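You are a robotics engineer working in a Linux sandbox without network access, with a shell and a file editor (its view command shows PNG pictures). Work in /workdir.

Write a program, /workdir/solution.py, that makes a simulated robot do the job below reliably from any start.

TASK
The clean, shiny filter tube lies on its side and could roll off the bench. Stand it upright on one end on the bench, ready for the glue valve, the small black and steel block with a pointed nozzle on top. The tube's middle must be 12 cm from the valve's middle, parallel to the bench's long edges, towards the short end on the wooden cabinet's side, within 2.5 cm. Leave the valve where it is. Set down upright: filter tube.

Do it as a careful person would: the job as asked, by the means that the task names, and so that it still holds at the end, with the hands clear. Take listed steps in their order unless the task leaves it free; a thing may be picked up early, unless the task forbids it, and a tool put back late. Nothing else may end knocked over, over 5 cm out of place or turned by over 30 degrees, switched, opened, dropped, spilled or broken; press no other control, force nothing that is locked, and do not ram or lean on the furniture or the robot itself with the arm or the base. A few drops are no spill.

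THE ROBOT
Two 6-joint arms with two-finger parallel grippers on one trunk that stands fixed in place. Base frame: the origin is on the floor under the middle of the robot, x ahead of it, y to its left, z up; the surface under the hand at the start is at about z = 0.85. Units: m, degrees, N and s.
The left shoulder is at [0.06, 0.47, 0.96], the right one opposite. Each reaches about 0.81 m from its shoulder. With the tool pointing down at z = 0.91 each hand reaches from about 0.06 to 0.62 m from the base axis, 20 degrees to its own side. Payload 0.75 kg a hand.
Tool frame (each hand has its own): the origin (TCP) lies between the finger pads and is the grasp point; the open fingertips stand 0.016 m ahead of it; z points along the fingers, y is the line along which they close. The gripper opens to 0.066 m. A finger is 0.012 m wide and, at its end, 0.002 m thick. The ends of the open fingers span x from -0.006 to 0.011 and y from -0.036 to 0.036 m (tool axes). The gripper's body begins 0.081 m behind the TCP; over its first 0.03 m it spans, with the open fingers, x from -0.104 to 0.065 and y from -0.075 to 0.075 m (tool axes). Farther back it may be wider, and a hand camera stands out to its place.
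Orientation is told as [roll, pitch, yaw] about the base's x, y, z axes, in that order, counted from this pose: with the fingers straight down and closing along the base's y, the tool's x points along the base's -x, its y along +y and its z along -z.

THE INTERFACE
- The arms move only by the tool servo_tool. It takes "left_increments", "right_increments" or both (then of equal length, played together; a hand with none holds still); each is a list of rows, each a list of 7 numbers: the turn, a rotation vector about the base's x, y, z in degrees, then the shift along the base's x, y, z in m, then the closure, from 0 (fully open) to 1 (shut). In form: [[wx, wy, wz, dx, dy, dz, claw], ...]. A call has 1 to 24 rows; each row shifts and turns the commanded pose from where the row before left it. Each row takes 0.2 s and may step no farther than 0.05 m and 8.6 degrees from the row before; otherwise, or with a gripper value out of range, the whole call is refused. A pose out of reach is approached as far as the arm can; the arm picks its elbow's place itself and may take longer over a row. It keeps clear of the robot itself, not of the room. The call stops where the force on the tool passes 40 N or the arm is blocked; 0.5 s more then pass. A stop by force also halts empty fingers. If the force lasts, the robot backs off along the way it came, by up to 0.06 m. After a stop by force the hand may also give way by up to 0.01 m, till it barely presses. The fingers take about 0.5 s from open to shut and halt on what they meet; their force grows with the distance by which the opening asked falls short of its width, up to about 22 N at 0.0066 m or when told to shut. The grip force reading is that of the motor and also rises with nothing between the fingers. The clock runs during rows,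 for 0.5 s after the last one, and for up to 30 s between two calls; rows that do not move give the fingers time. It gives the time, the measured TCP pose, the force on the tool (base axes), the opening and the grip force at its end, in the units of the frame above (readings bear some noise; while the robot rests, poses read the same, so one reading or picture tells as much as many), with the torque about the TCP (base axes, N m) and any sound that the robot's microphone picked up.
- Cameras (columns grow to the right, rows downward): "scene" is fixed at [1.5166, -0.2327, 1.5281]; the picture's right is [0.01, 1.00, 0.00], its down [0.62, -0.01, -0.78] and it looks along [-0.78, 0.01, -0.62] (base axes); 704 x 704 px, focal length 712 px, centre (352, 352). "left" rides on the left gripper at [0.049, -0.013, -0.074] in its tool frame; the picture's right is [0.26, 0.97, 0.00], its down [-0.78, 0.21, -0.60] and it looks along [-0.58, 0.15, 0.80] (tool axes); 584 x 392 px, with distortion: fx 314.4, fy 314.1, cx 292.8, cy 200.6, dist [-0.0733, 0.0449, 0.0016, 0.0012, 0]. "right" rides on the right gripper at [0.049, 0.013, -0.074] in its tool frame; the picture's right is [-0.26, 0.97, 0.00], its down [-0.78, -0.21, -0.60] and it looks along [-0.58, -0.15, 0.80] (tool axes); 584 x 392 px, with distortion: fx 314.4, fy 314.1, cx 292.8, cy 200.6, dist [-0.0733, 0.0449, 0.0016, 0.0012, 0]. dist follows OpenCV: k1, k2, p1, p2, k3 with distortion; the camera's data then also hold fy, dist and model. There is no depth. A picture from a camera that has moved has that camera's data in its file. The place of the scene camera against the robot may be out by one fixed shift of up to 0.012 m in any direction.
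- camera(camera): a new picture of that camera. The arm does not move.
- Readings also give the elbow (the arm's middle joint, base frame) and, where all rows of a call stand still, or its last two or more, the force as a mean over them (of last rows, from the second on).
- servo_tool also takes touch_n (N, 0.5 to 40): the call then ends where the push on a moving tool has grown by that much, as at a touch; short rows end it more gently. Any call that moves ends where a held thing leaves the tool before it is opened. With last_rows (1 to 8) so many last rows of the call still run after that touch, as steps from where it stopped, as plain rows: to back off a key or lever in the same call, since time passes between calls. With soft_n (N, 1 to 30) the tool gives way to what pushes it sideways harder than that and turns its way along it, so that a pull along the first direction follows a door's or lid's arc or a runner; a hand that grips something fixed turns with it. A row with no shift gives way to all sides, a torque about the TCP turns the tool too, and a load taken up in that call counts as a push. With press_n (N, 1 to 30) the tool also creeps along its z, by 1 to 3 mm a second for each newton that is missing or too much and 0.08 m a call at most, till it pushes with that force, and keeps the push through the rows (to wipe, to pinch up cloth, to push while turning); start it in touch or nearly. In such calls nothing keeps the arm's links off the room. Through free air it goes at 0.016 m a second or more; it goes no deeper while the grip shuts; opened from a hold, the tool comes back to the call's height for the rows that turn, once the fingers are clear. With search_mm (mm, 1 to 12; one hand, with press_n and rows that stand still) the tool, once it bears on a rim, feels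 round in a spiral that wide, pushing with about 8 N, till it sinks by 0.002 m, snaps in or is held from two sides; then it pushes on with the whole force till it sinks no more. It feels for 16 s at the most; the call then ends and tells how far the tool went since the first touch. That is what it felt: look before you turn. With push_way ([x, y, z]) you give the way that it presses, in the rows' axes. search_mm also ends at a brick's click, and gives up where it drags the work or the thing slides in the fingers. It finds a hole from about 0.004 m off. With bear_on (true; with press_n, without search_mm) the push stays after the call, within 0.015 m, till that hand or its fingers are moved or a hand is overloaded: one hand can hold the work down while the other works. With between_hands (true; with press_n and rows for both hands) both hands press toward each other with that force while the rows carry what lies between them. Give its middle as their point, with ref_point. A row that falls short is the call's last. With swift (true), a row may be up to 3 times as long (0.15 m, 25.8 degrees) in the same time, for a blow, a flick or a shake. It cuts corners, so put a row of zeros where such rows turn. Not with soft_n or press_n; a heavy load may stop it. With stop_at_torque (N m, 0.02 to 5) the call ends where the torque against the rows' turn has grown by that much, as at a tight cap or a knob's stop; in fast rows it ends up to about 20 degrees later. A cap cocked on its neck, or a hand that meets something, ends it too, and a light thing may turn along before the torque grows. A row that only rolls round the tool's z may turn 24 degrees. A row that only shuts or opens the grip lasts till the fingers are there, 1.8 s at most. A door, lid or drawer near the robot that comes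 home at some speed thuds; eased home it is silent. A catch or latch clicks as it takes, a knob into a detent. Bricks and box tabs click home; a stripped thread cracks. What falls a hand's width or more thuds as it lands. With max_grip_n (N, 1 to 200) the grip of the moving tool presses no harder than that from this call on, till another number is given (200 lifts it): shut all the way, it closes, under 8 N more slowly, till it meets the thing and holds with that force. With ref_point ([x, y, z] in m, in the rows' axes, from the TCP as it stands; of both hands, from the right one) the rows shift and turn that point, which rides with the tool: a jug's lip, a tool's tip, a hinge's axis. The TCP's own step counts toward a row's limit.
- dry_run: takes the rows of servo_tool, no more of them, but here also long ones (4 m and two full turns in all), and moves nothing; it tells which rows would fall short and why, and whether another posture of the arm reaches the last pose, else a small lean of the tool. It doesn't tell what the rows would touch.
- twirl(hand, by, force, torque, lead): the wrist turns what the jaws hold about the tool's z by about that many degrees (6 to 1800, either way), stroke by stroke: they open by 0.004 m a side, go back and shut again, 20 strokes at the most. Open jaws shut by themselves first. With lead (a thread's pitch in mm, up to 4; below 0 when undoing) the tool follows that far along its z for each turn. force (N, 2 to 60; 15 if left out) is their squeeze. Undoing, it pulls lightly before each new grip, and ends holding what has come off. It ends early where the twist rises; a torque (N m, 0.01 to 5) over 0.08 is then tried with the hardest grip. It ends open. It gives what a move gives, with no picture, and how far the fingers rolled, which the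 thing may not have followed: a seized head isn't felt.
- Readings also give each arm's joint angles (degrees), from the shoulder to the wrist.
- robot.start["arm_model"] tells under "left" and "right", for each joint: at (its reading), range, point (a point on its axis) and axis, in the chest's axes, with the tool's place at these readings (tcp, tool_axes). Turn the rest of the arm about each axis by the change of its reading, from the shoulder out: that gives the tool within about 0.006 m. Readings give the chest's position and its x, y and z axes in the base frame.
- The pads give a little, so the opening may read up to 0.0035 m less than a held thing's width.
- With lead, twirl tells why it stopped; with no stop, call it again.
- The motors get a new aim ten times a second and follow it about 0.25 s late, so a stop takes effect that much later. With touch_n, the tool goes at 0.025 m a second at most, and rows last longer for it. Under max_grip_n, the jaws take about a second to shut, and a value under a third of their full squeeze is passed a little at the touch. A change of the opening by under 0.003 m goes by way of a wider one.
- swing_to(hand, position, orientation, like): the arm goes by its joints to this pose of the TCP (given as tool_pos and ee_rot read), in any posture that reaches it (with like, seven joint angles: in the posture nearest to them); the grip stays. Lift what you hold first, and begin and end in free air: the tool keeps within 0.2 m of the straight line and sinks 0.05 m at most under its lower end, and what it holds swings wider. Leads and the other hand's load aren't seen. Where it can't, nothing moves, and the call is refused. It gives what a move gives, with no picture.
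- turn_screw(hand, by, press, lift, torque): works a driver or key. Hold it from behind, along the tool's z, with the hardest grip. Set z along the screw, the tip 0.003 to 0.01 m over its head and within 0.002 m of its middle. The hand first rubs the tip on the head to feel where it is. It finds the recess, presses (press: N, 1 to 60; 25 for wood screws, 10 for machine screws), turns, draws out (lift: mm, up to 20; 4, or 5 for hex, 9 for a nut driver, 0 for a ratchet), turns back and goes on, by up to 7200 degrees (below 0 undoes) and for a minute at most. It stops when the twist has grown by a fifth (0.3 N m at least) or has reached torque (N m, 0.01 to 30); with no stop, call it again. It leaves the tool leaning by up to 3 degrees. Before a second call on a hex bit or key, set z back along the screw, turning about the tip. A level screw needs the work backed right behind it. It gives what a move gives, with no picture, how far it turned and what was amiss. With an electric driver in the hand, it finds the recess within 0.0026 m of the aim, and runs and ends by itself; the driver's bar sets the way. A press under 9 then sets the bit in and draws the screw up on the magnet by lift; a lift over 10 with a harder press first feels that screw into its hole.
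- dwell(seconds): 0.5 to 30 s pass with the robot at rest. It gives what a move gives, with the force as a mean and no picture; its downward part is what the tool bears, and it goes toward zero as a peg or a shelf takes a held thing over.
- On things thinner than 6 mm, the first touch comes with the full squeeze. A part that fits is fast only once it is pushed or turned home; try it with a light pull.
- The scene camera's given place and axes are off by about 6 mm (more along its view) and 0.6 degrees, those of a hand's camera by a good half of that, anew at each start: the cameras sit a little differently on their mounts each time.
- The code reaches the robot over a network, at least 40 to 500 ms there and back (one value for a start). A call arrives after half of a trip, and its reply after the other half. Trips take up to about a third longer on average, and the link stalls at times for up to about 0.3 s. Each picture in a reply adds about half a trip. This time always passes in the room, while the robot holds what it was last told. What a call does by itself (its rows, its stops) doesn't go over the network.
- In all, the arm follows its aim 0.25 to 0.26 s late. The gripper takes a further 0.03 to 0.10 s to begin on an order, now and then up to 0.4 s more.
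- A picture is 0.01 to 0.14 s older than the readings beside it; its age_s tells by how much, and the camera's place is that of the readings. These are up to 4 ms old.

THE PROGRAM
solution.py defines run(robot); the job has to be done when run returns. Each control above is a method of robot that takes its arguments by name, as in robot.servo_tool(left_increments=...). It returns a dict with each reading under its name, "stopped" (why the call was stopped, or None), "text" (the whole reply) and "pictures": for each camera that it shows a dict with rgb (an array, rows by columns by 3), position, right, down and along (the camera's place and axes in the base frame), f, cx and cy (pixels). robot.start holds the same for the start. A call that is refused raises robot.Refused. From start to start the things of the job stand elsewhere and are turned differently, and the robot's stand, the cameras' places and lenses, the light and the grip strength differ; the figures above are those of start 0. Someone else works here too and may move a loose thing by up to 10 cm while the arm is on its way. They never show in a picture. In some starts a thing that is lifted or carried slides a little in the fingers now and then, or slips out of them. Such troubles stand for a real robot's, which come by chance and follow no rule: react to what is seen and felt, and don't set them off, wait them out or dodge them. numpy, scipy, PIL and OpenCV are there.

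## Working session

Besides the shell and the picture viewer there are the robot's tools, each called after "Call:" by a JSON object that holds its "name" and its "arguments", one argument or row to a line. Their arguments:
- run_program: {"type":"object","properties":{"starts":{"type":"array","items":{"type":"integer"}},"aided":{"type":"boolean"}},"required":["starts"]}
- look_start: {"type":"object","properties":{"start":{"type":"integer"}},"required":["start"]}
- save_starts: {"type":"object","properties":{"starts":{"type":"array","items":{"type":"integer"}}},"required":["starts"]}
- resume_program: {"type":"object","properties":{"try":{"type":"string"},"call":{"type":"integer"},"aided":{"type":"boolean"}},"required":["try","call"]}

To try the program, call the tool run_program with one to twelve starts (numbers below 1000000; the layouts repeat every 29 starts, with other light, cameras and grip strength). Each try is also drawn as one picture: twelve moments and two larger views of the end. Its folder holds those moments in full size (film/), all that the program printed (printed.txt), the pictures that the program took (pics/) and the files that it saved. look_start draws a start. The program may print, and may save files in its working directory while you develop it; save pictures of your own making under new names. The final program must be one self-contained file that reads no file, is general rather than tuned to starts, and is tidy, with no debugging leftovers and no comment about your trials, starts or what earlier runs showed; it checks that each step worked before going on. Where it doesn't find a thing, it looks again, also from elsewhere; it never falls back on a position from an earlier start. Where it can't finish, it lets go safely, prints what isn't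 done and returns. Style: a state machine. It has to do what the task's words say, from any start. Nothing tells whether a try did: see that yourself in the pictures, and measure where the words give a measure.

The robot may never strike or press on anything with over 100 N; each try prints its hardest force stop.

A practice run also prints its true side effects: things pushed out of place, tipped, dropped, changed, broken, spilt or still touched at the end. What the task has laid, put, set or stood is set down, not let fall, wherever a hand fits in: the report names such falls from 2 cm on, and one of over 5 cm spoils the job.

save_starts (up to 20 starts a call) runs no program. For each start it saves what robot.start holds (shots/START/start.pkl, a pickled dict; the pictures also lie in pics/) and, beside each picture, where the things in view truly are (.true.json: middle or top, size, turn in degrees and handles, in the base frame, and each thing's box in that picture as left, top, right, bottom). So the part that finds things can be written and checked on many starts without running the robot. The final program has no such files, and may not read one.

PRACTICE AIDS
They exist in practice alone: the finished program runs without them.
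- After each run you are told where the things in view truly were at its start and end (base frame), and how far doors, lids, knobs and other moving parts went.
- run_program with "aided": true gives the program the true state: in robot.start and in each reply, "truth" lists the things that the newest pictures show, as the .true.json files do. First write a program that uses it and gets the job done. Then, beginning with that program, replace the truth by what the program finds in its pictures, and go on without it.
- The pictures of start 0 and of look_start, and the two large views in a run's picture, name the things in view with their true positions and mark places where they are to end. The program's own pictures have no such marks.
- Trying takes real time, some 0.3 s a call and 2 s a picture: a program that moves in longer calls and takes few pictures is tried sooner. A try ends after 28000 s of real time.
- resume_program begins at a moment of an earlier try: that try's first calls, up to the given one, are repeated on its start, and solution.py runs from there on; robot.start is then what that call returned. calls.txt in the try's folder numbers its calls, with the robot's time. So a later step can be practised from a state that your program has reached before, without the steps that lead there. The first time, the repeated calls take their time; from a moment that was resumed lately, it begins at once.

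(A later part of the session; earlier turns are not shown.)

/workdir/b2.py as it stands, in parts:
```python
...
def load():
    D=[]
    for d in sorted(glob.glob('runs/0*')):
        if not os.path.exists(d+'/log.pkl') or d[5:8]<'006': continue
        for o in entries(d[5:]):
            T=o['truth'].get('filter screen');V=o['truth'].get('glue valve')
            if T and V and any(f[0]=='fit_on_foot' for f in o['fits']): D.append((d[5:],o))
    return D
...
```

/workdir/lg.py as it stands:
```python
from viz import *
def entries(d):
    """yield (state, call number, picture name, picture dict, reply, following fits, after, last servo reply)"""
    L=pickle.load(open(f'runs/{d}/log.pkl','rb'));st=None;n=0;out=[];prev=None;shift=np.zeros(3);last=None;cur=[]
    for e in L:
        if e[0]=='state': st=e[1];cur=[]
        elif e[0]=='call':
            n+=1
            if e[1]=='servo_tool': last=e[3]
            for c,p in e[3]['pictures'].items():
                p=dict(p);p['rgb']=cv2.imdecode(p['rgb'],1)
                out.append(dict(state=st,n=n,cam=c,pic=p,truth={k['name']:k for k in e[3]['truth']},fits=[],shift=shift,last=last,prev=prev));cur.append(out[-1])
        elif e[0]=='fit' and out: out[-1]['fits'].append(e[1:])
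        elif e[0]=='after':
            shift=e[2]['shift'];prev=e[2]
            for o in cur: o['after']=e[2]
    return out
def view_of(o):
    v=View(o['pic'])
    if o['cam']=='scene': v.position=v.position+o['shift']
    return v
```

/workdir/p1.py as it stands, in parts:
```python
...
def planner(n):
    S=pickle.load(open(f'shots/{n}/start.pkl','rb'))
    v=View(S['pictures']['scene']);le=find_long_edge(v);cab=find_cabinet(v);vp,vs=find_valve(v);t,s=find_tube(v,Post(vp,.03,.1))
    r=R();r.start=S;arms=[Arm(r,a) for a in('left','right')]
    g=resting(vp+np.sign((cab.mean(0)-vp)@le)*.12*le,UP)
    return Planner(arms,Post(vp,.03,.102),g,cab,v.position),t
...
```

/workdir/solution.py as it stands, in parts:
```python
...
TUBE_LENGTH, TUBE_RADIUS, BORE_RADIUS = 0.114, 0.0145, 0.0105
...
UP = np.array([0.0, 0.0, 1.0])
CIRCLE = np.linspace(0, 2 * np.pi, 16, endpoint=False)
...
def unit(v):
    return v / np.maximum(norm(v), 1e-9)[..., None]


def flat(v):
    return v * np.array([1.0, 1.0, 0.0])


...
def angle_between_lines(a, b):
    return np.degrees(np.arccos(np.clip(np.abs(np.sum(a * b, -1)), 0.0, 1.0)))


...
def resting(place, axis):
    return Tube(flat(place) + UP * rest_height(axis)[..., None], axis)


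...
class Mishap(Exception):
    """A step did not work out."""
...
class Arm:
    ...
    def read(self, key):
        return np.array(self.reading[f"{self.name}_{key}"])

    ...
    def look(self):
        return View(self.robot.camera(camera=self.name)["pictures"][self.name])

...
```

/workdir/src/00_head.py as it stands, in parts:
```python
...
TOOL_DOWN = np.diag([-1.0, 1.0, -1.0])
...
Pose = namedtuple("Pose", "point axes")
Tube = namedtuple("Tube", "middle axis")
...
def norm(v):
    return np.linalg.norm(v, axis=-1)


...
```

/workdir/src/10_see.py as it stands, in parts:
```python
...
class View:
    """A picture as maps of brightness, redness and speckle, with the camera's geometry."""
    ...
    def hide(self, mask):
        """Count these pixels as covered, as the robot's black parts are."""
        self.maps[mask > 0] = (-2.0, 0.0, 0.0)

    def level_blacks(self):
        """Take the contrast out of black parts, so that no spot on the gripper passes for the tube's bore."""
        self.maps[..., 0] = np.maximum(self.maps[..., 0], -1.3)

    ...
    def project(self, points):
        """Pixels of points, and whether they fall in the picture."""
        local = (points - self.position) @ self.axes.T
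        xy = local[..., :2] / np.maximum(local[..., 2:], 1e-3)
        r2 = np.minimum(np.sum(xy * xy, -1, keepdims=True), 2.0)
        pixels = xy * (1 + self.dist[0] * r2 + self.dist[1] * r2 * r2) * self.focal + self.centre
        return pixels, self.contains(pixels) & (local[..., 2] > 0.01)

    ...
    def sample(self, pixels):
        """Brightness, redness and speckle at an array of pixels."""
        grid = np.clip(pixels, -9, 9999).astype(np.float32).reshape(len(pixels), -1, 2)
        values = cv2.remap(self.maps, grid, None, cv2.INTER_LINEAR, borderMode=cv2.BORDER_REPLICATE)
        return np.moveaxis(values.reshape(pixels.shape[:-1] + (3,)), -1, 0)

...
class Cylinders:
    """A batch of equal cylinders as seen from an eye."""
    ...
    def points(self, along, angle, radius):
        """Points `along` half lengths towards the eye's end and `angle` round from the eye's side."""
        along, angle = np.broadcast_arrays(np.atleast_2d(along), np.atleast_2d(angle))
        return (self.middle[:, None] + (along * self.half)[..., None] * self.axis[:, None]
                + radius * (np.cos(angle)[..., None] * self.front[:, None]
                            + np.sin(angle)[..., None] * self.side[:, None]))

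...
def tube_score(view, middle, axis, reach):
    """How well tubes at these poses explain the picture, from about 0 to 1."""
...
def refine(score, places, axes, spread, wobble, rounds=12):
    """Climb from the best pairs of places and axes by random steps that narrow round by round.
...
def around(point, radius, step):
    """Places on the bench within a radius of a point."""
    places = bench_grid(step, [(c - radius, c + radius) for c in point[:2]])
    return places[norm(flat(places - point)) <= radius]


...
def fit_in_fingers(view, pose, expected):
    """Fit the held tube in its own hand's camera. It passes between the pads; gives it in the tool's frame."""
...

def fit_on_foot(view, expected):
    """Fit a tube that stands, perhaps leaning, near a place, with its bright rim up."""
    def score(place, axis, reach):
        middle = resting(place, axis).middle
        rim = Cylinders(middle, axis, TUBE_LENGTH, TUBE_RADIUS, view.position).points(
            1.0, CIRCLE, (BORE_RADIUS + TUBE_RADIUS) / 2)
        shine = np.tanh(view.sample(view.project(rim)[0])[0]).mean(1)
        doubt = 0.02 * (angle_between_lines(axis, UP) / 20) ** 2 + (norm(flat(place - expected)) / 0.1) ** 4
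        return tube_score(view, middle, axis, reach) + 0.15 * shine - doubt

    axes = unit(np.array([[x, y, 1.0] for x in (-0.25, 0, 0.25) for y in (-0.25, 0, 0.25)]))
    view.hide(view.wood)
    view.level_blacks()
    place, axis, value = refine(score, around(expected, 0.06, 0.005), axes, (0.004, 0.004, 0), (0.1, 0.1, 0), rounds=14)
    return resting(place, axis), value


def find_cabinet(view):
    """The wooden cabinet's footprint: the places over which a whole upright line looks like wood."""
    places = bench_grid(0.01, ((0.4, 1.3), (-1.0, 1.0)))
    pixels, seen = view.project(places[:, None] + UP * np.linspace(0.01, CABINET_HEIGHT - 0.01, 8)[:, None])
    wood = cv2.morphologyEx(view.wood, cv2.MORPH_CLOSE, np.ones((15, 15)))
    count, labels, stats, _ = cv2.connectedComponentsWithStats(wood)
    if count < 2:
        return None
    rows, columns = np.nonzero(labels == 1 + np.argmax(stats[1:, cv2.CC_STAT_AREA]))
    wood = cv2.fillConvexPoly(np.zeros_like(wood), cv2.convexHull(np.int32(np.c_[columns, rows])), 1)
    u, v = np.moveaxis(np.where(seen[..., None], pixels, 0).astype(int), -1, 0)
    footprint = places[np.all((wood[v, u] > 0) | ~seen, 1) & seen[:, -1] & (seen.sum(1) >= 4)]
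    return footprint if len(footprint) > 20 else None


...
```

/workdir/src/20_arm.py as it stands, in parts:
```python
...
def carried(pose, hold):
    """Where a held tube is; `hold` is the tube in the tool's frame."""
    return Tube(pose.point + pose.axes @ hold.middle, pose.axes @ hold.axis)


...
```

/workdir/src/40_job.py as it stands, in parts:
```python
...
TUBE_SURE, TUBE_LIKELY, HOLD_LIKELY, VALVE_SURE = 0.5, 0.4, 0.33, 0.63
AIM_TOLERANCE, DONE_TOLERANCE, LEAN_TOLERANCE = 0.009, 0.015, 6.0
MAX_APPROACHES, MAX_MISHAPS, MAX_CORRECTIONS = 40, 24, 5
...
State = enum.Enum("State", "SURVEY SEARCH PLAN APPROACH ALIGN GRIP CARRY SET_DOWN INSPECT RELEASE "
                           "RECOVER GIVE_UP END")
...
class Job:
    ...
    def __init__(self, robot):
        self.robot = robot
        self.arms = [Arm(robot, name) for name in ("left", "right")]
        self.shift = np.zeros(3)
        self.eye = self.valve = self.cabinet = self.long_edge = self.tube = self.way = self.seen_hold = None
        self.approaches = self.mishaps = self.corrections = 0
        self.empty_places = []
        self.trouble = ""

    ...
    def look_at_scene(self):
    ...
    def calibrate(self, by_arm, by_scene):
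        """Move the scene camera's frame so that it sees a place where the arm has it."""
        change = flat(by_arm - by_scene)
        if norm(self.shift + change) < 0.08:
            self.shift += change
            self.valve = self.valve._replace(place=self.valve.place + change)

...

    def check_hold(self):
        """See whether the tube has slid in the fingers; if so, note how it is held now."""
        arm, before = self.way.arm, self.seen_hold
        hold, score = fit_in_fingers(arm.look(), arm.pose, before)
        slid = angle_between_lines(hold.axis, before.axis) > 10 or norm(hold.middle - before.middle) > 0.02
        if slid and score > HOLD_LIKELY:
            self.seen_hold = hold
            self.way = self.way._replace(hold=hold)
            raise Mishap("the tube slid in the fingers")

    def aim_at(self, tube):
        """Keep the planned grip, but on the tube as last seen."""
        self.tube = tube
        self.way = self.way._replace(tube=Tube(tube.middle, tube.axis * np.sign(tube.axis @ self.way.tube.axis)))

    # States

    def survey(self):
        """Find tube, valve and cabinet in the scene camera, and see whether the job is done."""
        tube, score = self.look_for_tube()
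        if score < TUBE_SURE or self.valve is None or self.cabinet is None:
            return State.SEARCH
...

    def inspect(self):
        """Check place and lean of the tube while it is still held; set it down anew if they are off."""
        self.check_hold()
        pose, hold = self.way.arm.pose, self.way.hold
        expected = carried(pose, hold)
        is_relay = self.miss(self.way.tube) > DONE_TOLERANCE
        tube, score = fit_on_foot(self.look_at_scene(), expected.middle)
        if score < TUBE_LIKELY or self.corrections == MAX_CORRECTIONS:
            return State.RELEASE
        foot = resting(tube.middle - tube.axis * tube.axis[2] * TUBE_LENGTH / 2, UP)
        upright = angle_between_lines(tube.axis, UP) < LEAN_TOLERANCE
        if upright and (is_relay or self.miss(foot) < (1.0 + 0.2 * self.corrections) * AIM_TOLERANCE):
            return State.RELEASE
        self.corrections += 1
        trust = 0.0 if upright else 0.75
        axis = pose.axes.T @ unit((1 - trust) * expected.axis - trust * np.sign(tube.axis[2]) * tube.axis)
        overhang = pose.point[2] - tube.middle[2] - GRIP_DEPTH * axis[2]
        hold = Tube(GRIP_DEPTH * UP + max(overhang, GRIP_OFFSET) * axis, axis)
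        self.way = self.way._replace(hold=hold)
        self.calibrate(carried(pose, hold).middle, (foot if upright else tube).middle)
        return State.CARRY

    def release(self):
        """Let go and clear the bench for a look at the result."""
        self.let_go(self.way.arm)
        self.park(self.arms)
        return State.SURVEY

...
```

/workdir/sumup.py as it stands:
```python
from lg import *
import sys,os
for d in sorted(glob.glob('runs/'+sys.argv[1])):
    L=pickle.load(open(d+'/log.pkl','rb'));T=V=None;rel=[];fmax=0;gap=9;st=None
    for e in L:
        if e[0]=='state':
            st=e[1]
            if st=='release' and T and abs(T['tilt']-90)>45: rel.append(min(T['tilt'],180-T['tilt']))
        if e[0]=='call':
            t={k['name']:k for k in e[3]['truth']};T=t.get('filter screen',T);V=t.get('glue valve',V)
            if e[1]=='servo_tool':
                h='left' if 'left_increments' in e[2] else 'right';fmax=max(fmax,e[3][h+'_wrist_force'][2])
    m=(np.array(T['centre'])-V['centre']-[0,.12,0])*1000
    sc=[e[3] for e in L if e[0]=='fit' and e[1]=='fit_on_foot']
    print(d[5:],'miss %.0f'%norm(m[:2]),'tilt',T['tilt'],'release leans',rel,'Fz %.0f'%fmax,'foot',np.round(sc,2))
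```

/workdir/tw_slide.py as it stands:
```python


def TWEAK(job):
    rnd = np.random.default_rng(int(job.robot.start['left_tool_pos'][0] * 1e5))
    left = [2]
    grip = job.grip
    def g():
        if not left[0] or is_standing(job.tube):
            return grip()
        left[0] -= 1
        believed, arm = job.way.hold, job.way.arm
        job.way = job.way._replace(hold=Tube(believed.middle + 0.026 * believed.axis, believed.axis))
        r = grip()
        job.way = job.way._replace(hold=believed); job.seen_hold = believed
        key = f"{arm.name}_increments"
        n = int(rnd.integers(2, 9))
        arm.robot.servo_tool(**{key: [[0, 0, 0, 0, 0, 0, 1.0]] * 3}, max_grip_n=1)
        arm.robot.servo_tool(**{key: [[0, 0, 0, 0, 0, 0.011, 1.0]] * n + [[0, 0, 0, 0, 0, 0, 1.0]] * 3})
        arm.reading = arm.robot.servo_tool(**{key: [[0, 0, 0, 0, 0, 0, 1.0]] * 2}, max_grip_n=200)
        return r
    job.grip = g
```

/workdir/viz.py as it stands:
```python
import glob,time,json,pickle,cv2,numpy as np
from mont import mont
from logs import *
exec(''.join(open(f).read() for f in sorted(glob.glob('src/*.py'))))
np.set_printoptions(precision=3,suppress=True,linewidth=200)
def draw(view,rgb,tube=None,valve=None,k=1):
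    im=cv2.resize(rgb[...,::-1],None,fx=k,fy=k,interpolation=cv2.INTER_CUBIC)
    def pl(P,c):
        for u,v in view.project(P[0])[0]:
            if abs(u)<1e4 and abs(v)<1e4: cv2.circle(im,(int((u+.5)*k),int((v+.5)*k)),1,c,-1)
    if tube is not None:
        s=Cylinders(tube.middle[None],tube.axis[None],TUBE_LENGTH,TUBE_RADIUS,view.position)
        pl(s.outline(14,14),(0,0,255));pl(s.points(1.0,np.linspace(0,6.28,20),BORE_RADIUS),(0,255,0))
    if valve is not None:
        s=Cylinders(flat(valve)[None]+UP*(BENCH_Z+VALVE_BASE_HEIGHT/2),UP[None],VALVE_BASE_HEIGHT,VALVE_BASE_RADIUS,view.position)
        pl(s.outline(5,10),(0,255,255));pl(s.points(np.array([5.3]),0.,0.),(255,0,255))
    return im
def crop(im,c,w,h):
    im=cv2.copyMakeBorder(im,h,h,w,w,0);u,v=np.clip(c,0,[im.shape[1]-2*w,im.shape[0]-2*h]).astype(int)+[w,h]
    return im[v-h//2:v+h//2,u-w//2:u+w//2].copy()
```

```bash
cd /workdir; python sumup.py '020*'; for s in 220 206 222; do python show.py 020_start$s | grep -E 'CARRY|INSP|RELE|runs' | sed -E 's/valve \([^)]*\) [0-9.]+; //; s/\| #.* w/w/' | sed -E 's/T\([^)]*\) y[-0-9]+ t([0-9]+) H/t\1H/g' | cut -c1-250; done
```

```text
020_start206 miss 9 tilt 0 release leans [4, 1] Fz 14 foot [0.43 0.54 0.43 0.61]
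020_start207 miss 9 tilt 0 release leans [8] Fz 14 foot [0.64 0.59]
020_start211 miss 9 tilt 0 release leans [2] Fz 17 foot [0.65 0.61]
020_start220 miss 4 tilt 0 release leans [26, 1] Fz 16 foot [0.48 0.5  0.53 0.42 0.4  0.6  0.81 0.85]
020_start222 miss 4 tilt 0 release leans [3, 2] Fz 17 foot [0.53 0.59 0.58]
020_start237 miss 3 tilt 180 release leans [2] Fz 21 foot [0.75 0.75]
runs/020_start220
  CARRY t72H(s41 a48 p5 0.29) t21H(s40 a41 p3 0.68) !!the tube slid in the fingers left c2.0 th40 (609 -33 57) lean0 az-63 w27.6 T(588 -14 68) y-69 t21
  CARRY t20H(s40 a40 p2 0.70) t78H(s40 a40 p2 0.59) t93H(s38 a34 p3 0.21) left c6.5 th40 (390 -30 14) yaw0 tilt0 az-180 w27.6 T(389 -43 57) y-4 t93
  RELEASE w66.0 T(388 -47 15) y-5 t90
  CARRY t36H(s10 a28 p-8 0.49) !!the tube slid in the fingers right c1.5 th10 (634 -51 57) lean0 az6 w27.7 T(379 -54 63) y-1 t36
  CARRY t36H(s9 a29 p-8 0.52) t25H(s10 a32 p-9 0.69) t14H(s10 a33 p-10 0.72) t6H(s11 a31 p-8 0.67) t4H(s10 a33 p-11 0.61) right c9.3 th10 (390 -90 57) lean0 az-1 w27.4 T(390 -86 79) y6 t4
  INSPECT t4H(s13 a30 p-9 0.62) T(390 -88 63) y5 t4 _foot (423 -112 58) lean20 0.48; shift(6 10)
  CARRY t4H(s12 a29 p-9 0.62) t12H(s12 a30 p-9 0.47) right c7.9 th21 (390 -90 57) lean0 az-21 w27.4 T(385 -94 80) y20 t12
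  INSPECT t11H(s14 a30 p-9 0.52) T(384 -95 61) y20 t11 _foot (394 -95 59) lean17 0.50; shift(-2 18)
  CARRY t11H(s15 a30 p-9 0.52) t23H(s15 a29 p-9 0.47) right c7.3 th33 (390 -90 57) lean0 az-21 w27.3 T(390 -98 86) y27 t23
  INSPECT t23H(s16 a31 p-10 0.54) T(388 -99 58) y27 t22 _foot (396 -94 59) lean11 0.53; shift(-9 24)
  CARRY t23H(s16 a30 p-9 0.51) t18H(s17 a23 p-6 0.61) t35H(s15 a35 p-10 0.54) t45H(s20 a32 p-12 0.42) !!the tube slid in the fingers right c6.5 th20 (591 -10 57) lean0 az31 w27.3 T(535 -14 76) y14 t45
  CARRY t45H(s21 a34 p-14 0.41) t34H(s16 a31 p-8 0.57) t18H(s15 a34 p-11 0.71) t2H(s17 a31 p-9 0.54) right c8.0 th20 (390 -60 57) lean0 az1 w27.3 T(394 -59 87) y8 t2
  INSPECT t1H(s19 a31 p-10 0.63) T(391 -61 59) y8 t1 _foot (389 -49 58) lean23 0.42; shift(-2 15)
  CARRY t1H(s18 a32 p-10 0.57) t16H(s19 a30 p-9 0.50) right c7.4 th32 (390 -60 57) lean0 az-9 w27.3 T(389 -63 83) y19 t16
  INSPECT t15H(s19 a33 p-11 0.51) T(387 -64 59) y19 t15 _foot (392 -59 59) lean15 0.40; shift(-5 20)
  CARRY t15H(s20 a32 p-10 0.48) t25H(s20 a32 p-10 0.38) right c7.1 th39 (390 -60 57) lean0 az-9 w26.8 T(392 -68 90) y28 t25
  INSPECT t26H(s18 a30 p-10 0.47) T(390 -70 58) y27 t26 _foot (397 -62 59) lean12 0.60; shift(-5 20)
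  RELEASE w66.0 T(350 -156 15) y-20 t90
  CARRY t90H(s56 a13 p1 0.67) t82H(s55 a9 p1 0.69) t67H(s55 a9 p2 0.75) t44H(s55 a11 p1 0.73) t9H(s55 a11 p0 0.79) t3H(s55 a11 p0 0.79) right c1.8 th52 (635 -53 57) lean0 az16 w27.7 T(633 -57 101) y68 t3
  INSPECT t0H(s54 a11 p-2 0.80) T(635 -57 57) y68 t0 _foot (665 -70 57) lean1 0.81; shift(7 -2)
  CARRY t1H(s53 a10 p-1 0.82) t1H(s53 a11 p-2 0.80) right c0.9 th52 (608 -37 57) lean0 az8 w27.7 T(607 -43 111) y61 t1
  INSPECT t1H(s55 a11 p-1 0.80) T(606 -42 57) y61 t1 _foot (609 -40 57) lean1 0.85; shift(7 -2)
  RELEASE w65.6 T(607 -42 57) y61 t0
runs/020_start206
  CARRY t90H(s26 a5 p-1 0.16) !!the tube is not in the fingers left c0.4 th52 (603 34 57) lean0 az-59 w0.0 T(489 138 15) y2 t90
  CARRY t62H(s23 a44 p1 0.48) !!the tube slid in the fingers left c0.3 th23 (600 31 57) lean0 az-59 w27.3 T(484 140 71) y36 t62
  CARRY t62H(s24 a43 p0 0.52) t5H(s24 a42 p1 0.59) t3H(s25 a42 p1 0.65) left c6.8 th23 (450 90 57) lean0 az-84 w27.3 T(449 91 75) y-27 t3
  INSPECT t4H(s26 a42 p1 0.71) T(448 95 58) y-27 t4 _foot (465 86 57) lean28 0.43; shift(-18 4)
  CARRY t5H(s25 a41 p1 0.66) t19H(s25 a40 p2 0.67) left c0.1 th41 (573 46 57) lean0 az-50 w27.3 T(585 39 90) y-11 t19
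  INSPECT t19H(s22 a40 p2 0.61) T(584 40 60) y-11 t19 _foot (562 54 56) lean31 0.54; shift(12 -9)
  CARRY t18H(s26 a40 p2 0.67) t5H(s26 a41 p1 0.63) left c6.8 th23 (450 90 57) lean0 az-74 w27.3 T(450 94 88) y-10 t5
  INSPECT t4H(s27 a42 p1 0.72) T(446 94 60) y-11 t4 _foot (448 100 58) lean5 0.43; shift(12 -9)
  RELEASE w66.0 T(444 97 57) y-11 t0
  CARRY t1H(s55 a16 p10 0.86) t4H(s56 a16 p9 0.76) t3H(s55 a17 p10 0.73) left c0.2 th52 (589 34 57) lean0 az-20 w28.0 T(597 28 87) y-56 t3
  INSPECT t1H(s54 a17 p8 0.81) T(597 25 57) y-56 t1 _foot (588 28 58) lean6 0.61; shift(-3 -8)
  RELEASE w65.6 T(597 26 57) y-56 t0
runs/020_start222
  CARRY t87H(s52 a41 p5 0.67) t31H(s-1 a51 p-2 0.71) !!the tube slid in the fingers left c0.8 th1 (492 -84 57) lean0 az-82 w28.0 T(432 -68 73) y55 t31
  CARRY t31H(s-2 a52 p-2 0.76) t7H(s-2 a50 p-2 0.77) t4H(s-2 a50 p-1 0.84) left c6.8 th1 (390 90 57) lean0 az-29 w27.9 T(392 89 85) y-40 t4
  INSPECT t3H(s-5 a50 p-2 0.84) T(391 92 66) y-41 t3 _foot (390 114 57) lean2 0.53; shift(18 27)
  RELEASE w65.8 T(394 98 57) y-41 t0
  CARRY t2H(s51 a26 p-1 0.76) t3H(s51 a25 p-3 0.70) right c0.2 th52 (476 -87 57) lean0 az-7 w24.4 T(471 -86 96) y-76 t3
  INSPECT t4H(s52 a26 p-2 0.74) T(473 -87 58) y-76 t4 _foot (466 -73 57) lean1 0.59; shift(14 11)
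  CARRY t3H(s52 a26 p-2 0.72) t1H(s53 a26 p-3 0.70) right c0.1 th52 (489 -100 57) lean0 az-9 w24.5 T(483 -98 95) y-78 t1
  INSPECT t2H(s53 a25 p-2 0.75) T(486 -98 57) y-78 t2 _foot (492 -98 57) lean0 0.58; shift(14 11)
  RELEASE w65.3 T(487 -97 57) y-78 t0
```

```bash
cd /workdir; cat > h4.py <<'EOF'
from lg import *
import sys
E=[]
for d in sorted(sum((glob.glob('runs/'+a) for a in sys.argv[1:]),[])):
    hand=None
    for o in entries(d[5:]):
        if o['state']!='inspect': continue
        T=o['truth'].get('filter screen');L=o['last'];h=o['prev']['way'][1]
        pose=Pose(np.array(L[h+'_tool_pos']),Rotation.from_euler("xyz", L[h+"_ee_rot"], degrees=True).as_matrix() @ TOOL_DOWN)
        for f in o['fits']:
            if f[0]=='fit_in_fingers': hand=Tube(*f[1]);hs=f[2]
            if f[0]=='fit_on_foot' and T:
                up=lambda a:np.degrees((a*np.sign(a[2]))[:2])
                a=up(carried(pose,hand).axis);b=up(f[1][1]);p=up(carried(pose,Tube(*o['prev']['way'][2])).axis);t=min(T['tilt'],180-T['tilt'])
                sl=np.degrees(np.arctan2(-hand.axis[0],hand.axis[2]))
                if t>=5 or norm(b)>=6 or norm(a)>=6: print(d[5:],'slant %.0f'%sl,'true',t,'plan',p.round(),'hand',a.round(),'%.2f'%hs,'scene',b.round(),'%.2f'%f[2])
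                if sl>35: E.append([norm(p)-t,norm(a)-t,norm(b)-t,norm(a+b)/2-t])
E=np.array(E);print(len(E),'rms plan hand scene mean',np.sqrt((E**2).mean(0)),E.min(0),E.max(0))
EOF
python h4.py '019*' '020*'
```

```text
019_start15 slant 52 true 6 plan [-1. -1.] hand [-1. -1.] 0.83 scene [-2.  2.] 0.82
019_start15 slant 53 true 5 plan [-2. -1.] hand [-1. -2.] 0.85 scene [-2.  1.] 0.79
019_start23 slant 56 true 4 plan [-2.  2.] hand [-3.  5.] 0.80 scene [-1.  0.] 0.62
019_start9 slant 61 true 5 plan [-2.  3.] hand [-2.  2.] 0.60 scene [-3. -1.] 0.61
020_start206 slant 26 true 4 plan [ 1. -0.] hand [ 1. -2.] 0.71 scene [ 20. -18.] 0.43
020_start206 slant 22 true 19 plan [-0.  0.] hand [-19.  11.] 0.61 scene [-27.  11.] 0.54
020_start207 slant 45 true 6 plan [-1. -0.] hand [-6. -1.] 0.75 scene [-3. -3.] 0.64
020_start207 slant 46 true 8 plan [-4. -1.] hand [-7. -1.] 0.75 scene [-4. -2.] 0.59
020_start211 slant 36 true 4 plan [-0.  0.] hand [ 0. -0.] 0.72 scene [5. 4.] 0.65
020_start211 slant 36 true 2 plan [-2.  2.] hand [-6.  0.] 0.73 scene [-1.  0.] 0.61
020_start220 slant 13 true 4 plan [ 1. -1.] hand [ 4. -1.] 0.62 scene [ 10. -17.] 0.48
020_start220 slant 14 true 11 plan [-0. -1.] hand [-6. 11.] 0.52 scene [ 11. -12.] 0.50
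020_start220 slant 16 true 22 plan [-1. -2.] hand [-16.  16.] 0.54 scene [  6. -10.] 0.53
020_start220 slant 19 true 1 plan [ 2. -1.] hand [ 0. -2.] 0.63 scene [ 14. -17.] 0.42
020_start220 slant 19 true 15 plan [-1. -2.] hand [-13.   7.] 0.51 scene [  7. -14.] 0.40
020_start220 slant 18 true 26 plan [-1. -2.] hand [-23.  11.] 0.47 scene [  2. -12.] 0.60
32 rms plan hand scene mean [2.048 1.732 2.101 1.488] [-4.81  -4.672 -3.676 -4.231] [3.576 4.154 4.959 2.379]
```

```bash
cd /workdir; python - <<'EOF'
import json,glob,collections
c=collections.Counter()
for f in glob.glob('shots/*/pics/*scene*.true.json'):
    t=json.load(open(f));t=t['things'] if isinstance(t,dict) else t
    for k in t:
        if k['name']=='bench': c[str({a:b for a,b in k.items() if a in('top','centre','size')})]+=1
print(c)
EOF
python - <<'EOF'
def sub(f,a,b):
    s=open(f).read(); assert s.count(a)==1,(f,a,s.count(a)); open(f,'w').write(s.replace(a,b))
f='/workdir/src/40_job.py'
s=open(f).read()
i=s.index('    def check_hold(self');j=s.index('    def aim_at(')
s=s[:i]+'''    def check_hold(self):
        """The held tube in the tool's frame, as the hand's camera sees it. A slide is noted and reported."""
        arm, before = self.way.arm, self.last_hold
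        hold, score = fit_in_fingers(arm.look(), arm.pose, before)
        if score < HOLD_LIKELY:
            return self.way.hold
        if angle_between_lines(hold.axis, before.axis) > 10 or norm(hold.middle - before.middle) > 0.02:
            self.last_hold = hold
            self.way = self.way._replace(hold=hold)
            raise Mishap("the tube slid in the fingers")
        return hold

    def look_at_foot(self, hold):
        """The held, standing tube as the scene camera sees it, or None. A steep hand hides its top."""
        if np.degrees(np.arcsin(-hold.axis[0])) < 35:
            return None
        expected = carried(self.way.arm.pose, hold)
        tube, score = fit_on_foot(self.look_at_scene(), expected)
        return tube if score > TUBE_LIKELY and angle_between_lines(tube.axis, expected.axis) < 13 else None

'''+s[j:]
i=s.index('    def inspect(self');j=s.index('    def release(')
s=s[:i]+'''    def inspect(self):
        """Check place and lean of the tube while it is still held; set it down anew if they are off."""
        is_relay = self.miss(self.way.tube) > DONE_TOLERANCE
        pose, hold = self.way.arm.pose, self.check_hold()
        by_hand, by_scene = carried(pose, hold), self.look_at_foot(hold)
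        axis, miss = by_hand.axis, 0.0
        if by_scene is not None:
            axis = unit(by_hand.axis + by_scene.axis)
            miss = self.miss(resting(by_scene.middle + axis * TUBE_LENGTH / 2, UP))
        placed = is_relay or miss < (1.0 + 0.2 * self.corrections) * AIM_TOLERANCE
        if placed and angle_between_lines(axis, UP) < LEAN_TOLERANCE or self.corrections == MAX_CORRECTIONS:
            return State.RELEASE
        self.corrections += 1
        self.way = self.way._replace(hold=Tube(hold.middle, pose.axes.T @ axis))
        if by_scene is not None:
            self.calibrate(by_hand.middle, by_scene.middle)
        return State.CARRY

'''+s[j:]
s=s.replace('seen_hold','last_hold').replace("0.009, 0.015, 6.0","0.009, 0.015, 5.0")
open(f,'w').write(s)
f='/workdir/src/10_see.py'
s=open(f).read()
i=s.index('def fit_on_foot(');j=s.index('def find_cabinet(')
s=s[:i]+'''def fit_on_foot(view, expected):
    """Fit a tube that stands about as expected, with its bright rim up. The axes point to the foot."""
    def score(place, axis, reach):
        middle = resting(place, axis).middle
        rim = Cylinders(middle, axis, TUBE_LENGTH, TUBE_RADIUS, view.position).points(
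            1.0, CIRCLE, (BORE_RADIUS + TUBE_RADIUS) / 2)
        shine = np.tanh(view.sample(view.project(rim)[0])[0]).mean(1)
        doubt = (0.02 * (angle_between_lines(axis, expected.axis) / 12) ** 2
                 + (norm(flat(place - expected.middle)) / 0.1) ** 4)
        return tube_score(view, middle, axis, reach) + 0.15 * shine - doubt

    axes = unit(expected.axis + np.array([[x, y, 0] for x in (-0.15, 0, 0.15) for y in (-0.15, 0, 0.15)]))
    view.hide(view.wood)
    view.level_blacks()
    places = around(expected.middle, 0.06, 0.005)
    place, axis, value = refine(score, places, axes, (0.004, 0.004, 0), (0.1, 0.1, 0), rounds=14)
    return resting(place, axis), value


'''+s[j:]
open(f,'w').write(s)
EOF
sed -i 's/seen_hold/last_hold/' tw_slide.py; ./build.sh dev tw_slide.py; awk 'length>120' solution.py | head
```

```text
Counter()
                keep['pictures'] = {c: {**p, 'rgb': cv2.imencode('.png', p['rgb'])[1]} for c, p in r.get('pictures', {}).items()}
                log.append(('after', name, dict(cpu=_time.process_time() - t0, shift=job.shift.copy(), tube=job.tube and tuple(job.tube), valve=job.valve and job.valve.place,
```

```bash
cd /workdir; python - <<'EOF'
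import pickle,glob,collections
c=collections.Counter()
for f in glob.glob('shots/20*/pics/*.true.json')[:30]:
    import json
    t=json.load(open(f));t=t['things'] if isinstance(t,dict) else t
    for k in t:
        if 'bench' in k['name']: c[str({a:b for a,b in k.items() if 'box' not in a})]+=1
print(c)
EOF
cat > h5.py <<'EOF'
from lg import *
import sys
E=[]
for d in sorted(sum((glob.glob('runs/'+a) for a in sys.argv[1:]),[])):
    for o in entries(d[5:]):
        if o['state']!='inspect': continue
        T=o['truth'].get('filter screen');L=o['last'];h=o['prev']['way'][1]
        pose=Pose(np.array(L[h+'_tool_pos']),Rotation.from_euler("xyz", L[h+"_ee_rot"], degrees=True).as_matrix() @ TOOL_DOWN)
        for f in o['fits']:
            if f[0]=='fit_in_fingers': hand=Tube(*f[1])
            if f[0]=='fit_on_foot' and T and hand.axis[0]<-.57:
                e=carried(pose,hand);t,s=fit_on_foot(view_of(o),e)
                E.append([s,s-f[2],norm(t.middle-f[1][0])*1000,angle_between_lines(t.axis,e.axis),angle_between_lines(unit(t.axis+e.axis),UP)-min(T['tilt'],180-T['tilt']),(e.middle[2]-t.middle[2])*1000])
print(len(E));print(np.percentile(E,[0,10,50,90,100],axis=0))
EOF
python h5.py '019*' '020*'
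```

```text
Counter({"{'name': 'bench middle', 'top': [0.8, -0.13, 0.85], 'size': [0.5, 0.66], 'yaw': -90.0}": 15, "{'name': 'bench middle', 'top': [0.85, -0.18, 0.85], 'size': [0.5, 0.66], 'yaw': -90.0}": 6, "{'name': 'bench middle', 'top': [0.8, -0.18, 0.85], 'size': [0.5, 0.66], 'yaw': -90.0}": 3, "{'name': 'bench middle', 'top': [0.8, -0.23, 0.85], 'size': [0.5, 0.66], 'yaw': -90.0}": 3, "{'name': 'bench middle', 'top': [0.85, -0.13, 0.85], 'size': [0.5, 0.66], 'yaw': -90.0}": 3})
32
[[  0.58   -0.007   0.016   0.69   -4.234 -12.504]
 [  0.607  -0.004   0.048   1.434  -2.198  -8.111]
 [  0.678  -0.001   0.16    2.847  -0.024  -5.273]
 [  0.818   0.      0.575   4.89    1.415   6.06 ]
 [  0.869   0.002   0.901   6.703   2.058  10.028]]
```

View /workdir/runs/020_start220/film.png

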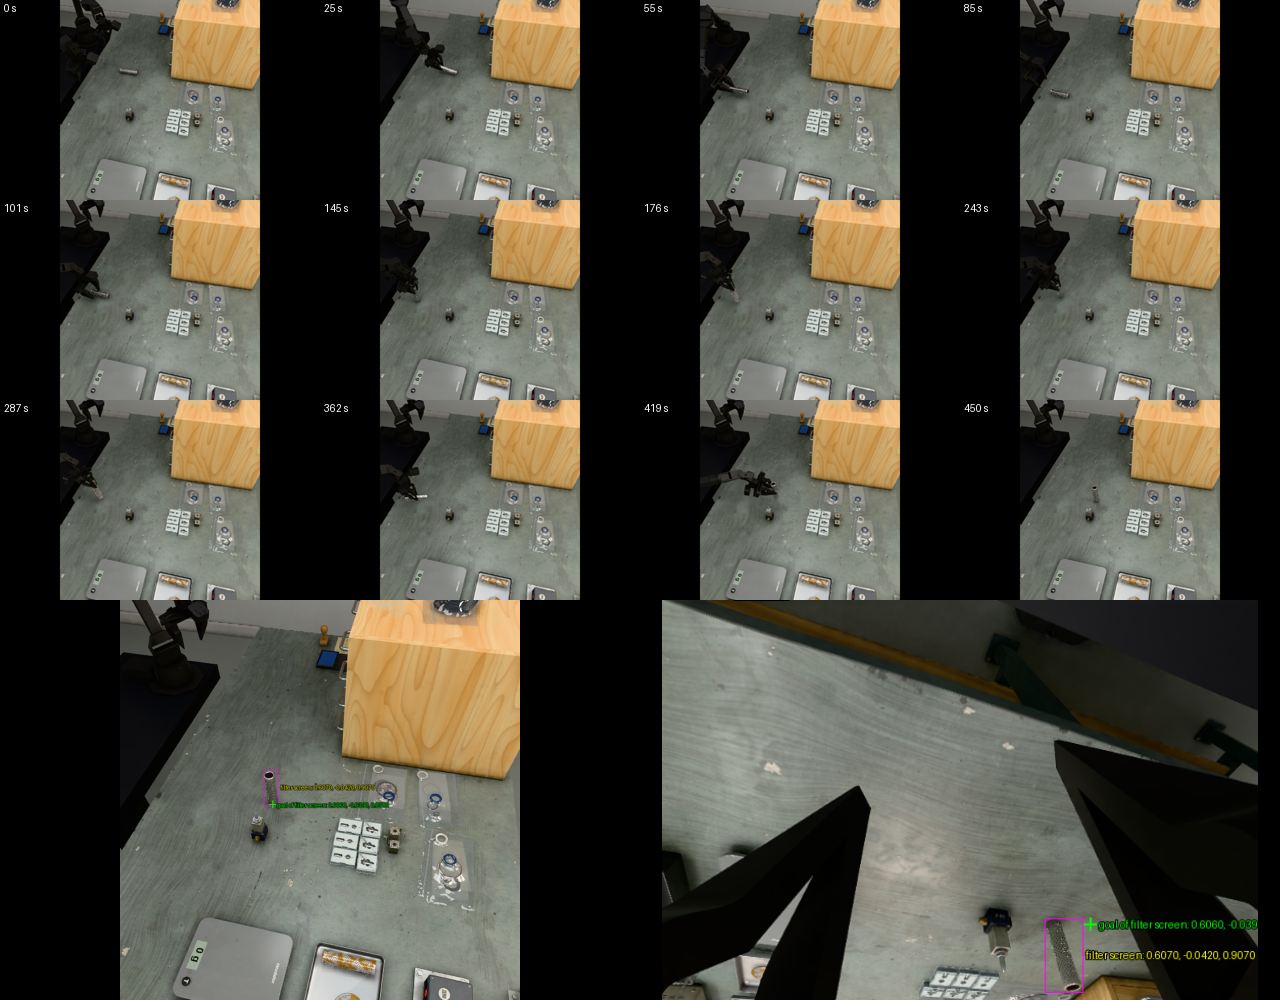

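```bash
cd /workdir; cat > t20.py <<'EOF'
from lg import *
ims=[]
for n in (220,205):
    S=pickle.load(open(f'shots/{n}/start.pkl','rb'));p=S['pictures']['scene'];v=View(p);im=p['rgb'][...,::-1].copy()
    for x in (.25,.3,.35,.4,.5,.6,.7):
        P=np.array([[x,y,.85] for y in np.arange(-.3,.31,.02)])
        px=v.project(P)[0]
        for u,w in px: cv2.circle(im,(int(u),int(w)),1,(0,0,255),-1)
        cv2.putText(im,'%.2f'%x,(int(px[0][0])-40,int(px[0][1])),0,.45,(0,255,255),1)
    ims.append(im[100:480,100:640])
cv2.imwrite('v/i.png',np.hstack(ims))
EOF
python t20.py
```

```text
(no output)
```

View /workdir/v/i.png

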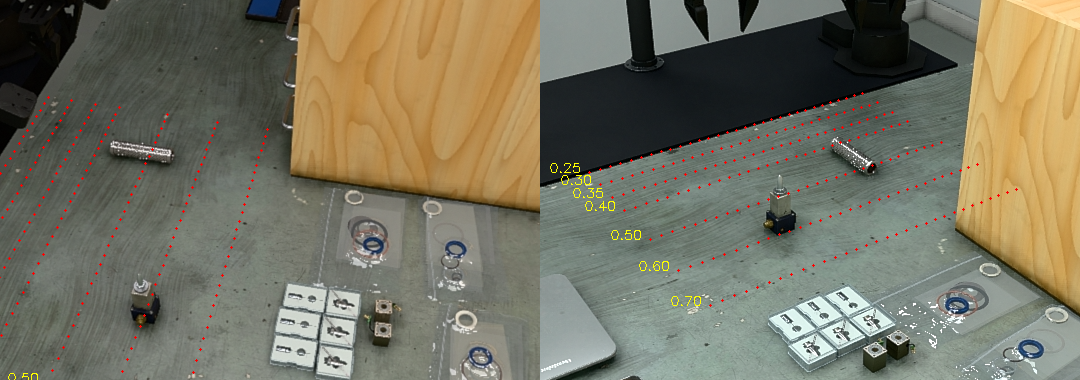

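Call:
{"name": "run_program", "arguments": {
  "starts": [206,220,210,213,204,219,226,230],
  "aided": true
}}

```text
start 206: the program ran to its end; ended at 114 s after 80 calls; force stops 0; side effects: none; picture: runs/021_start206/film.png
truly, at the start (base frame, m): filter screen middle [0.493, 0.12, 0.864], turned -90.0 degrees; bench middle top [0.85, -0.13, 0.85], turned -90.0 degrees; glue valve nozzle middle [0.598, -0.086, 0.935], turned -90.0 degrees; glue valve middle [0.598, -0.085, 0.886], turned -90.0 degrees
truly, at the end (base frame, m): filter screen middle [0.592, 0.028, 0.907], turned -31.0 degrees; bench middle top [0.85, -0.13, 0.85], turned -90.0 degrees
truly, parts that move: discs drawer slides from 0 (shut) to 190 (open) mm: 0 at the start, 0 to 0 on the way, 0 at the end; seals drawer slides from 0 (shut) to 190 (open) mm: 0 at the start, 0 to 0 on the way, 0 at the end; needles drawer slides from 0 (shut) to 190 (open) mm: 0 at the start, 0 to 0 on the way, 0 at the end; needle case lid turns from 0 (shut) to 170 (open) degrees: -0 at the start, -0 to -0 on the way, -0 at the end; needle case lid turns from 0 (shut) to 170 (open) degrees: -0 at the start, -0 to -0 on the way, -0 at the end; nozzle case lid turns from 0 (shut) to 170 (open) degrees: -0 at the start, -0 to -0 on the way, -0 at the end
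Done: the filter tube stands 7 mm from its place beside the valve.
surv plan appr alig grip carr !the tube slid in the fingers reco carr set_ insp rele surv plan appr alig grip carr set_ insp rele surv

start 220: the program ran to its end; ended at 269 s after 187 calls; force stops 0; side effects: none; picture: runs/021_start220/film.png
truly, at the start (base frame, m): filter screen middle [0.493, 0.17, 0.864], turned -90.0 degrees; bench middle top [0.85, -0.08, 0.85], turned -90.0 degrees; glue valve nozzle middle [0.606, -0.159, 0.935], turned -90.0 degrees; glue valve middle [0.606, -0.158, 0.886], turned -90.0 degrees
truly, at the end (base frame, m): filter screen middle [0.604, -0.033, 0.907], turned 128.0 degrees; bench middle top [0.85, -0.08, 0.85], turned -90.0 degrees
truly, parts that move: parts scale tare button slides from 0 (shut) to 2 (open) mm: -0 at the start, -0 to -0 on the way, -0 at the end; discs drawer slides from 0 (shut) to 190 (open) mm: 0 at the start, 0 to 0 on the way, 0 at the end; seals drawer slides from 0 (shut) to 190 (open) mm: 0 at the start, 0 to 0 on the way, 0 at the end; needles drawer slides from 0 (shut) to 190 (open) mm: 0 at the start, 0 to 0 on the way, 0 at the end; screens drawer slides from 0 (shut) to 190 (open) mm: 0 at the start, 0 to 0 on the way, 0 at the end; needle case lid turns from 0 (shut) to 170 (open) degrees: -0 at the start, -0 to -0 on the way, -0 at the end; needle case lid turns from 0 (shut) to 170 (open) degrees: -0 at the start, -0 to -0 on the way, -0 at the end; needle case lid turns from 0 (shut) to 170 (open) degrees: -0 at the start, -0 to -0 on the way, -0 at the end
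Done: the filter tube stands 6 mm from its place beside the valve.
surv plan appr alig plan appr plan appr alig grip carr !the tube slid in the fingers reco carr set_ rele surv plan appr plan appr alig grip carr !the tube slid in the fingers reco carr set_ insp rele surv plan appr plan appr alig grip carr set_ insp carr set_ insp rele surv

start 210: the program ran to its end; ended at 197 s after 136 calls; force stops 0; side effects: none; picture: runs/021_start210/film.png
truly, at the start (base frame, m): filter screen middle [0.493, 0.12, 0.864], turned -90.0 degrees; bench middle top [0.85, -0.13, 0.85], turned -90.0 degrees; glue valve nozzle middle [0.621, -0.052, 0.935], turned -90.0 degrees; glue valve middle [0.621, -0.051, 0.886], turned -90.0 degrees
truly, at the end (base frame, m): filter screen middle [0.616, 0.078, 0.907], turned 54.0 degrees; bench middle top [0.85, -0.13, 0.85], turned -90.0 degrees
truly, parts that move: discs drawer slides from 0 (shut) to 190 (open) mm: 0 at the start, 0 to 0 on the way, 0 at the end; seals drawer slides from 0 (shut) to 190 (open) mm: 0 at the start, 0 to 0 on the way, 0 at the end; needles drawer slides from 0 (shut) to 190 (open) mm: 0 at the start, 0 to 0 on the way, 0 at the end; needle case lid turns from 0 (shut) to 170 (open) degrees: -0 at the start, -0 to -0 on the way, -0 at the end; needle case lid turns from 0 (shut) to 170 (open) degrees: -0 at the start, -0 to -0 on the way, -0 at the end; nozzle case lid turns from 0 (shut) to 170 (open) degrees: -0 at the start, -0 to -0 on the way, -0 at the end
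Done: the filter tube stands 2 mm from its place beside the valve.
surv plan appr plan appr alig grip carr !the tube slid in the fingers reco carr set_ insp rele surv sear plan appr plan appr alig grip carr set_ insp carr set_ insp rele surv

start 213: the program ran to its end; ended at 192 s after 138 calls; force stops 0; side effects: none; picture: runs/021_start213/film.png
truly, at the start (base frame, m): filter screen middle [0.493, 0.12, 0.864], turned -90.0 degrees; bench middle top [0.85, -0.13, 0.85], turned -90.0 degrees; glue valve nozzle middle [0.579, -0.288, 0.935], turned -90.0 degrees; glue valve middle [0.579, -0.287, 0.886], turned -90.0 degrees
truly, at the end (base frame, m): filter screen middle [0.58, -0.158, 0.907], turned 105.0 degrees; bench middle top [0.85, -0.13, 0.85], turned -90.0 degrees; glue valve nozzle middle [0.579, -0.288, 0.935], turned -90.0 degrees; glue valve middle [0.579, -0.287, 0.886], turned -90.0 degrees
truly, parts that move: seals drawer slides from 0 (shut) to 190 (open) mm: 0 at the start, 0 to 0 on the way, 0 at the end; discs drawer slides from 0 (shut) to 190 (open) mm: 0 at the start, 0 to 0 on the way, 0 at the end; needles drawer slides from 0 (shut) to 190 (open) mm: 0 at the start, 0 to 0 on the way, 0 at the end; needle case lid turns from 0 (shut) to 170 (open) degrees: -0 at the start, -0 to -0 on the way, -0 at the end; needle case lid turns from 0 (shut) to 170 (open) degrees: -0 at the start, -0 to -0 on the way, -0 at the end; needle case lid turns from 0 (shut) to 170 (open) degrees: -0 at the start, -0 to -0 on the way, -0 at the end; nozzle case lid turns from 0 (shut) to 170 (open) degrees: -0 at the start, -0 to -0 on the way, -0 at the end; nozzle case lid turns from 0 (shut) to 170 (open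) degrees: -0 at the start, -0 to -0 on the way, -0 at the end
Done: the filter tube stands 9 mm from its place beside the valve.
surv plan appr plan appr plan appr alig grip carr !the tube slid in the fingers reco carr set_ rele surv plan appr alig grip carr !the tube slid in the fingers reco carr set_ insp carr set_ insp rele surv

start 204: the program ran to its end; ended at 85 s after 78 calls; force stops 0; side effects: none; picture: runs/021_start204/film.png
truly, at the start (base frame, m): filter screen middle [0.443, 0.12, 0.864], turned -90.0 degrees; bench middle top [0.8, -0.13, 0.85], turned -90.0 degrees; glue valve nozzle middle [0.492, -0.053, 0.935], turned -90.0 degrees; glue valve middle [0.492, -0.052, 0.886], turned -90.0 degrees
truly, at the end (base frame, m): filter screen middle [0.49, 0.062, 0.907], turned 18.0 degrees; bench middle top [0.8, -0.13, 0.85], turned -90.0 degrees; parts scale tare button middle [0.524, -0.6, 0.869], slid to -0.0 (shut 0.0, open 0.002); glue valve nozzle middle [0.492, -0.053, 0.935], turned -90.0 degrees
truly, parts that move: parts scale tare button slides from 0 (shut) to 2 (open) mm: -0 at the start, -0 to -0 on the way, -0 at the end; discs drawer slides from 0 (shut) to 190 (open) mm: 0 at the start, 0 to 0 on the way, 0 at the end; seals drawer slides from 0 (shut) to 190 (open) mm: 0 at the start, 0 to 0 on the way, 0 at the end; needle case lid turns from 0 (shut) to 170 (open) degrees: -0 at the start, -0 to -0 on the way, -0 at the end; needle case lid turns from 0 (shut) to 170 (open) degrees: -0 at the start, -0 to -0 on the way, -0 at the end; nozzle case lid turns from 0 (shut) to 170 (open) degrees: -0 at the start, -0 to -0 on the way, -0 at the end; needle case lid turns from 0 (shut)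 to 170 (open) degrees: -0 at the start, -0 to -0 on the way, -0 at the end
Done: the filter tube stands 8 mm from its place beside the valve.
surv plan appr plan appr alig grip carr !the tube slid in the fingers reco carr set_ insp carr set_ insp rele surv

start 219: the program ran to its end; ended at 101 s after 85 calls; force stops 0; side effects: none; picture: runs/021_start219/film.png
truly, at the start (base frame, m): filter screen middle [0.443, 0.12, 0.864], turned -90.0 degrees; bench middle top [0.8, -0.13, 0.85], turned -90.0 degrees; glue valve nozzle middle [0.589, -0.126, 0.935], turned -90.0 degrees; glue valve middle [0.589, -0.125, 0.886], turned -90.0 degrees
truly, at the end (base frame, m): filter screen middle [0.583, -0.013, 0.907], turned -51.0 degrees; bench middle top [0.8, -0.13, 0.85], turned -90.0 degrees; parts scale tare button middle [0.524, -0.6, 0.869], slid to -0.0 (shut 0.0, open 0.002)
truly, parts that move: parts scale tare button slides from 0 (shut) to 2 (open) mm: -0 at the start, -0 to -0 on the way, -0 at the end; discs drawer slides from 0 (shut) to 190 (open) mm: 0 at the start, 0 to 0 on the way, 0 at the end; seals drawer slides from 0 (shut) to 190 (open) mm: 0 at the start, 0 to 0 on the way, 0 at the end; needles drawer slides from 0 (shut) to 190 (open) mm: 0 at the start, 0 to 0 on the way, 0 at the end; needle case lid turns from 0 (shut) to 170 (open) degrees: -0 at the start, -0 to -0 on the way, -0 at the end; needle case lid turns from 0 (shut) to 170 (open) degrees: -0 at the start, -0 to -0 on the way, -0 at the end; needle case lid turns from 0 (shut) to 170 (open) degrees: -0 at the start, -0 to -0 on the way, -0 at the end; nozzle case lid turns from 0 (shut) to 170 (open) degrees: -0 at the start, -0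 to -0 on the way, -0 at the end
Done: the filter tube stands 6 mm from its place beside the valve.
surv plan appr plan appr alig grip carr !the tube slid in the fingers reco carr set_ insp rele surv plan appr alig grip carr set_ insp rele surv

start 226: the program ran to its end; ended at 127 s after 119 calls; force stops 0; side effects: none; picture: runs/021_start226/film.png
truly, at the start (base frame, m): filter screen middle [0.443, 0.17, 0.864], turned -90.0 degrees; bench middle top [0.8, -0.08, 0.85], turned -90.0 degrees; glue valve nozzle middle [0.576, -0.053, 0.935], turned -90.0 degrees; glue valve middle [0.576, -0.052, 0.886], turned -90.0 degrees
truly, at the end (base frame, m): filter screen middle [0.578, 0.065, 0.907], turned 46.0 degrees; bench middle top [0.8, -0.08, 0.85], turned -90.0 degrees; parts scale tare button middle [0.524, -0.55, 0.869], slid to -0.0 (shut 0.0, open 0.002)
truly, parts that move: parts scale tare button slides from 0 (shut) to 2 (open) mm: -0 at the start, -0 to -0 on the way, -0 at the end; discs drawer slides from 0 (shut) to 190 (open) mm: 0 at the start, 0 to 0 on the way, 0 at the end; seals drawer slides from 0 (shut) to 190 (open) mm: 0 at the start, 0 to 0 on the way, 0 at the end; needles drawer slides from 0 (shut) to 190 (open) mm: 0 at the start, 0 to 0 on the way, 0 at the end; needle case lid turns from 0 (shut) to 170 (open) degrees: -0 at the start, -0 to -0 on the way, -0 at the end; needle case lid turns from 0 (shut) to 170 (open) degrees: -0 at the start, -0 to -0 on the way, -0 at the end; nozzle case lid turns from 0 (shut) to 170 (open) degrees: -0 at the start, -0 to -0 on the way, -0 at the end
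Done: the filter tube stands 3 mm from its place beside the valve.
surv plan appr plan appr alig grip carr !the tube slid in the fingers reco carr set_ insp rele surv plan appr alig grip carr set_ insp carr set_ insp rele surv

start 230: the program ran to its end; ended at 146 s after 128 calls; force stops 0; side effects: none; picture: runs/021_start230/film.png
truly, at the start (base frame, m): filter screen middle [0.493, 0.07, 0.864], turned -90.0 degrees; bench middle top [0.85, -0.18, 0.85], turned -90.0 degrees; glue valve nozzle middle [0.523, -0.201, 0.935], turned -90.0 degrees; glue valve middle [0.523, -0.2, 0.886], turned -90.0 degrees
truly, at the end (base frame, m): filter screen middle [0.532, -0.078, 0.907], turned 10.0 degrees; bench middle top [0.85, -0.18, 0.85], turned -90.0 degrees; glue valve nozzle middle [0.523, -0.201, 0.935], turned -90.0 degrees; glue valve middle [0.523, -0.2, 0.886], turned -90.0 degrees
truly, parts that move: discs drawer slides from 0 (shut) to 190 (open) mm: 0 at the start, 0 to 0 on the way, 0 at the end; seals drawer slides from 0 (shut) to 190 (open) mm: 0 at the start, 0 to 0 on the way, 0 at the end; needle case lid turns from 0 (shut) to 170 (open) degrees: -0 at the start, -0 to -0 on the way, -0 at the end; needle case lid turns from 0 (shut) to 170 (open) degrees: -0 at the start, -0 to -0 on the way, -0 at the end; needle case lid turns from 0 (shut) to 170 (open) degrees: -0 at the start, -0 to -0 on the way, -0 at the end; nozzle case lid turns from 0 (shut) to 170 (open) degrees: -0 at the start, -0 to -0 on the way, -0 at the end; parts scale tare button slides from 0 (shut) to 2 (open) mm: -0 at the start, -0 to -0 on the way, -0 at the end
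Done: the filter tube stands 9 mm from its place beside the valve.
surv plan appr plan appr alig grip carr !the tube slid in the fingers reco carr set_ insp rele surv plan appr plan appr alig grip carr set_ insp carr set_ insp rele surv
```

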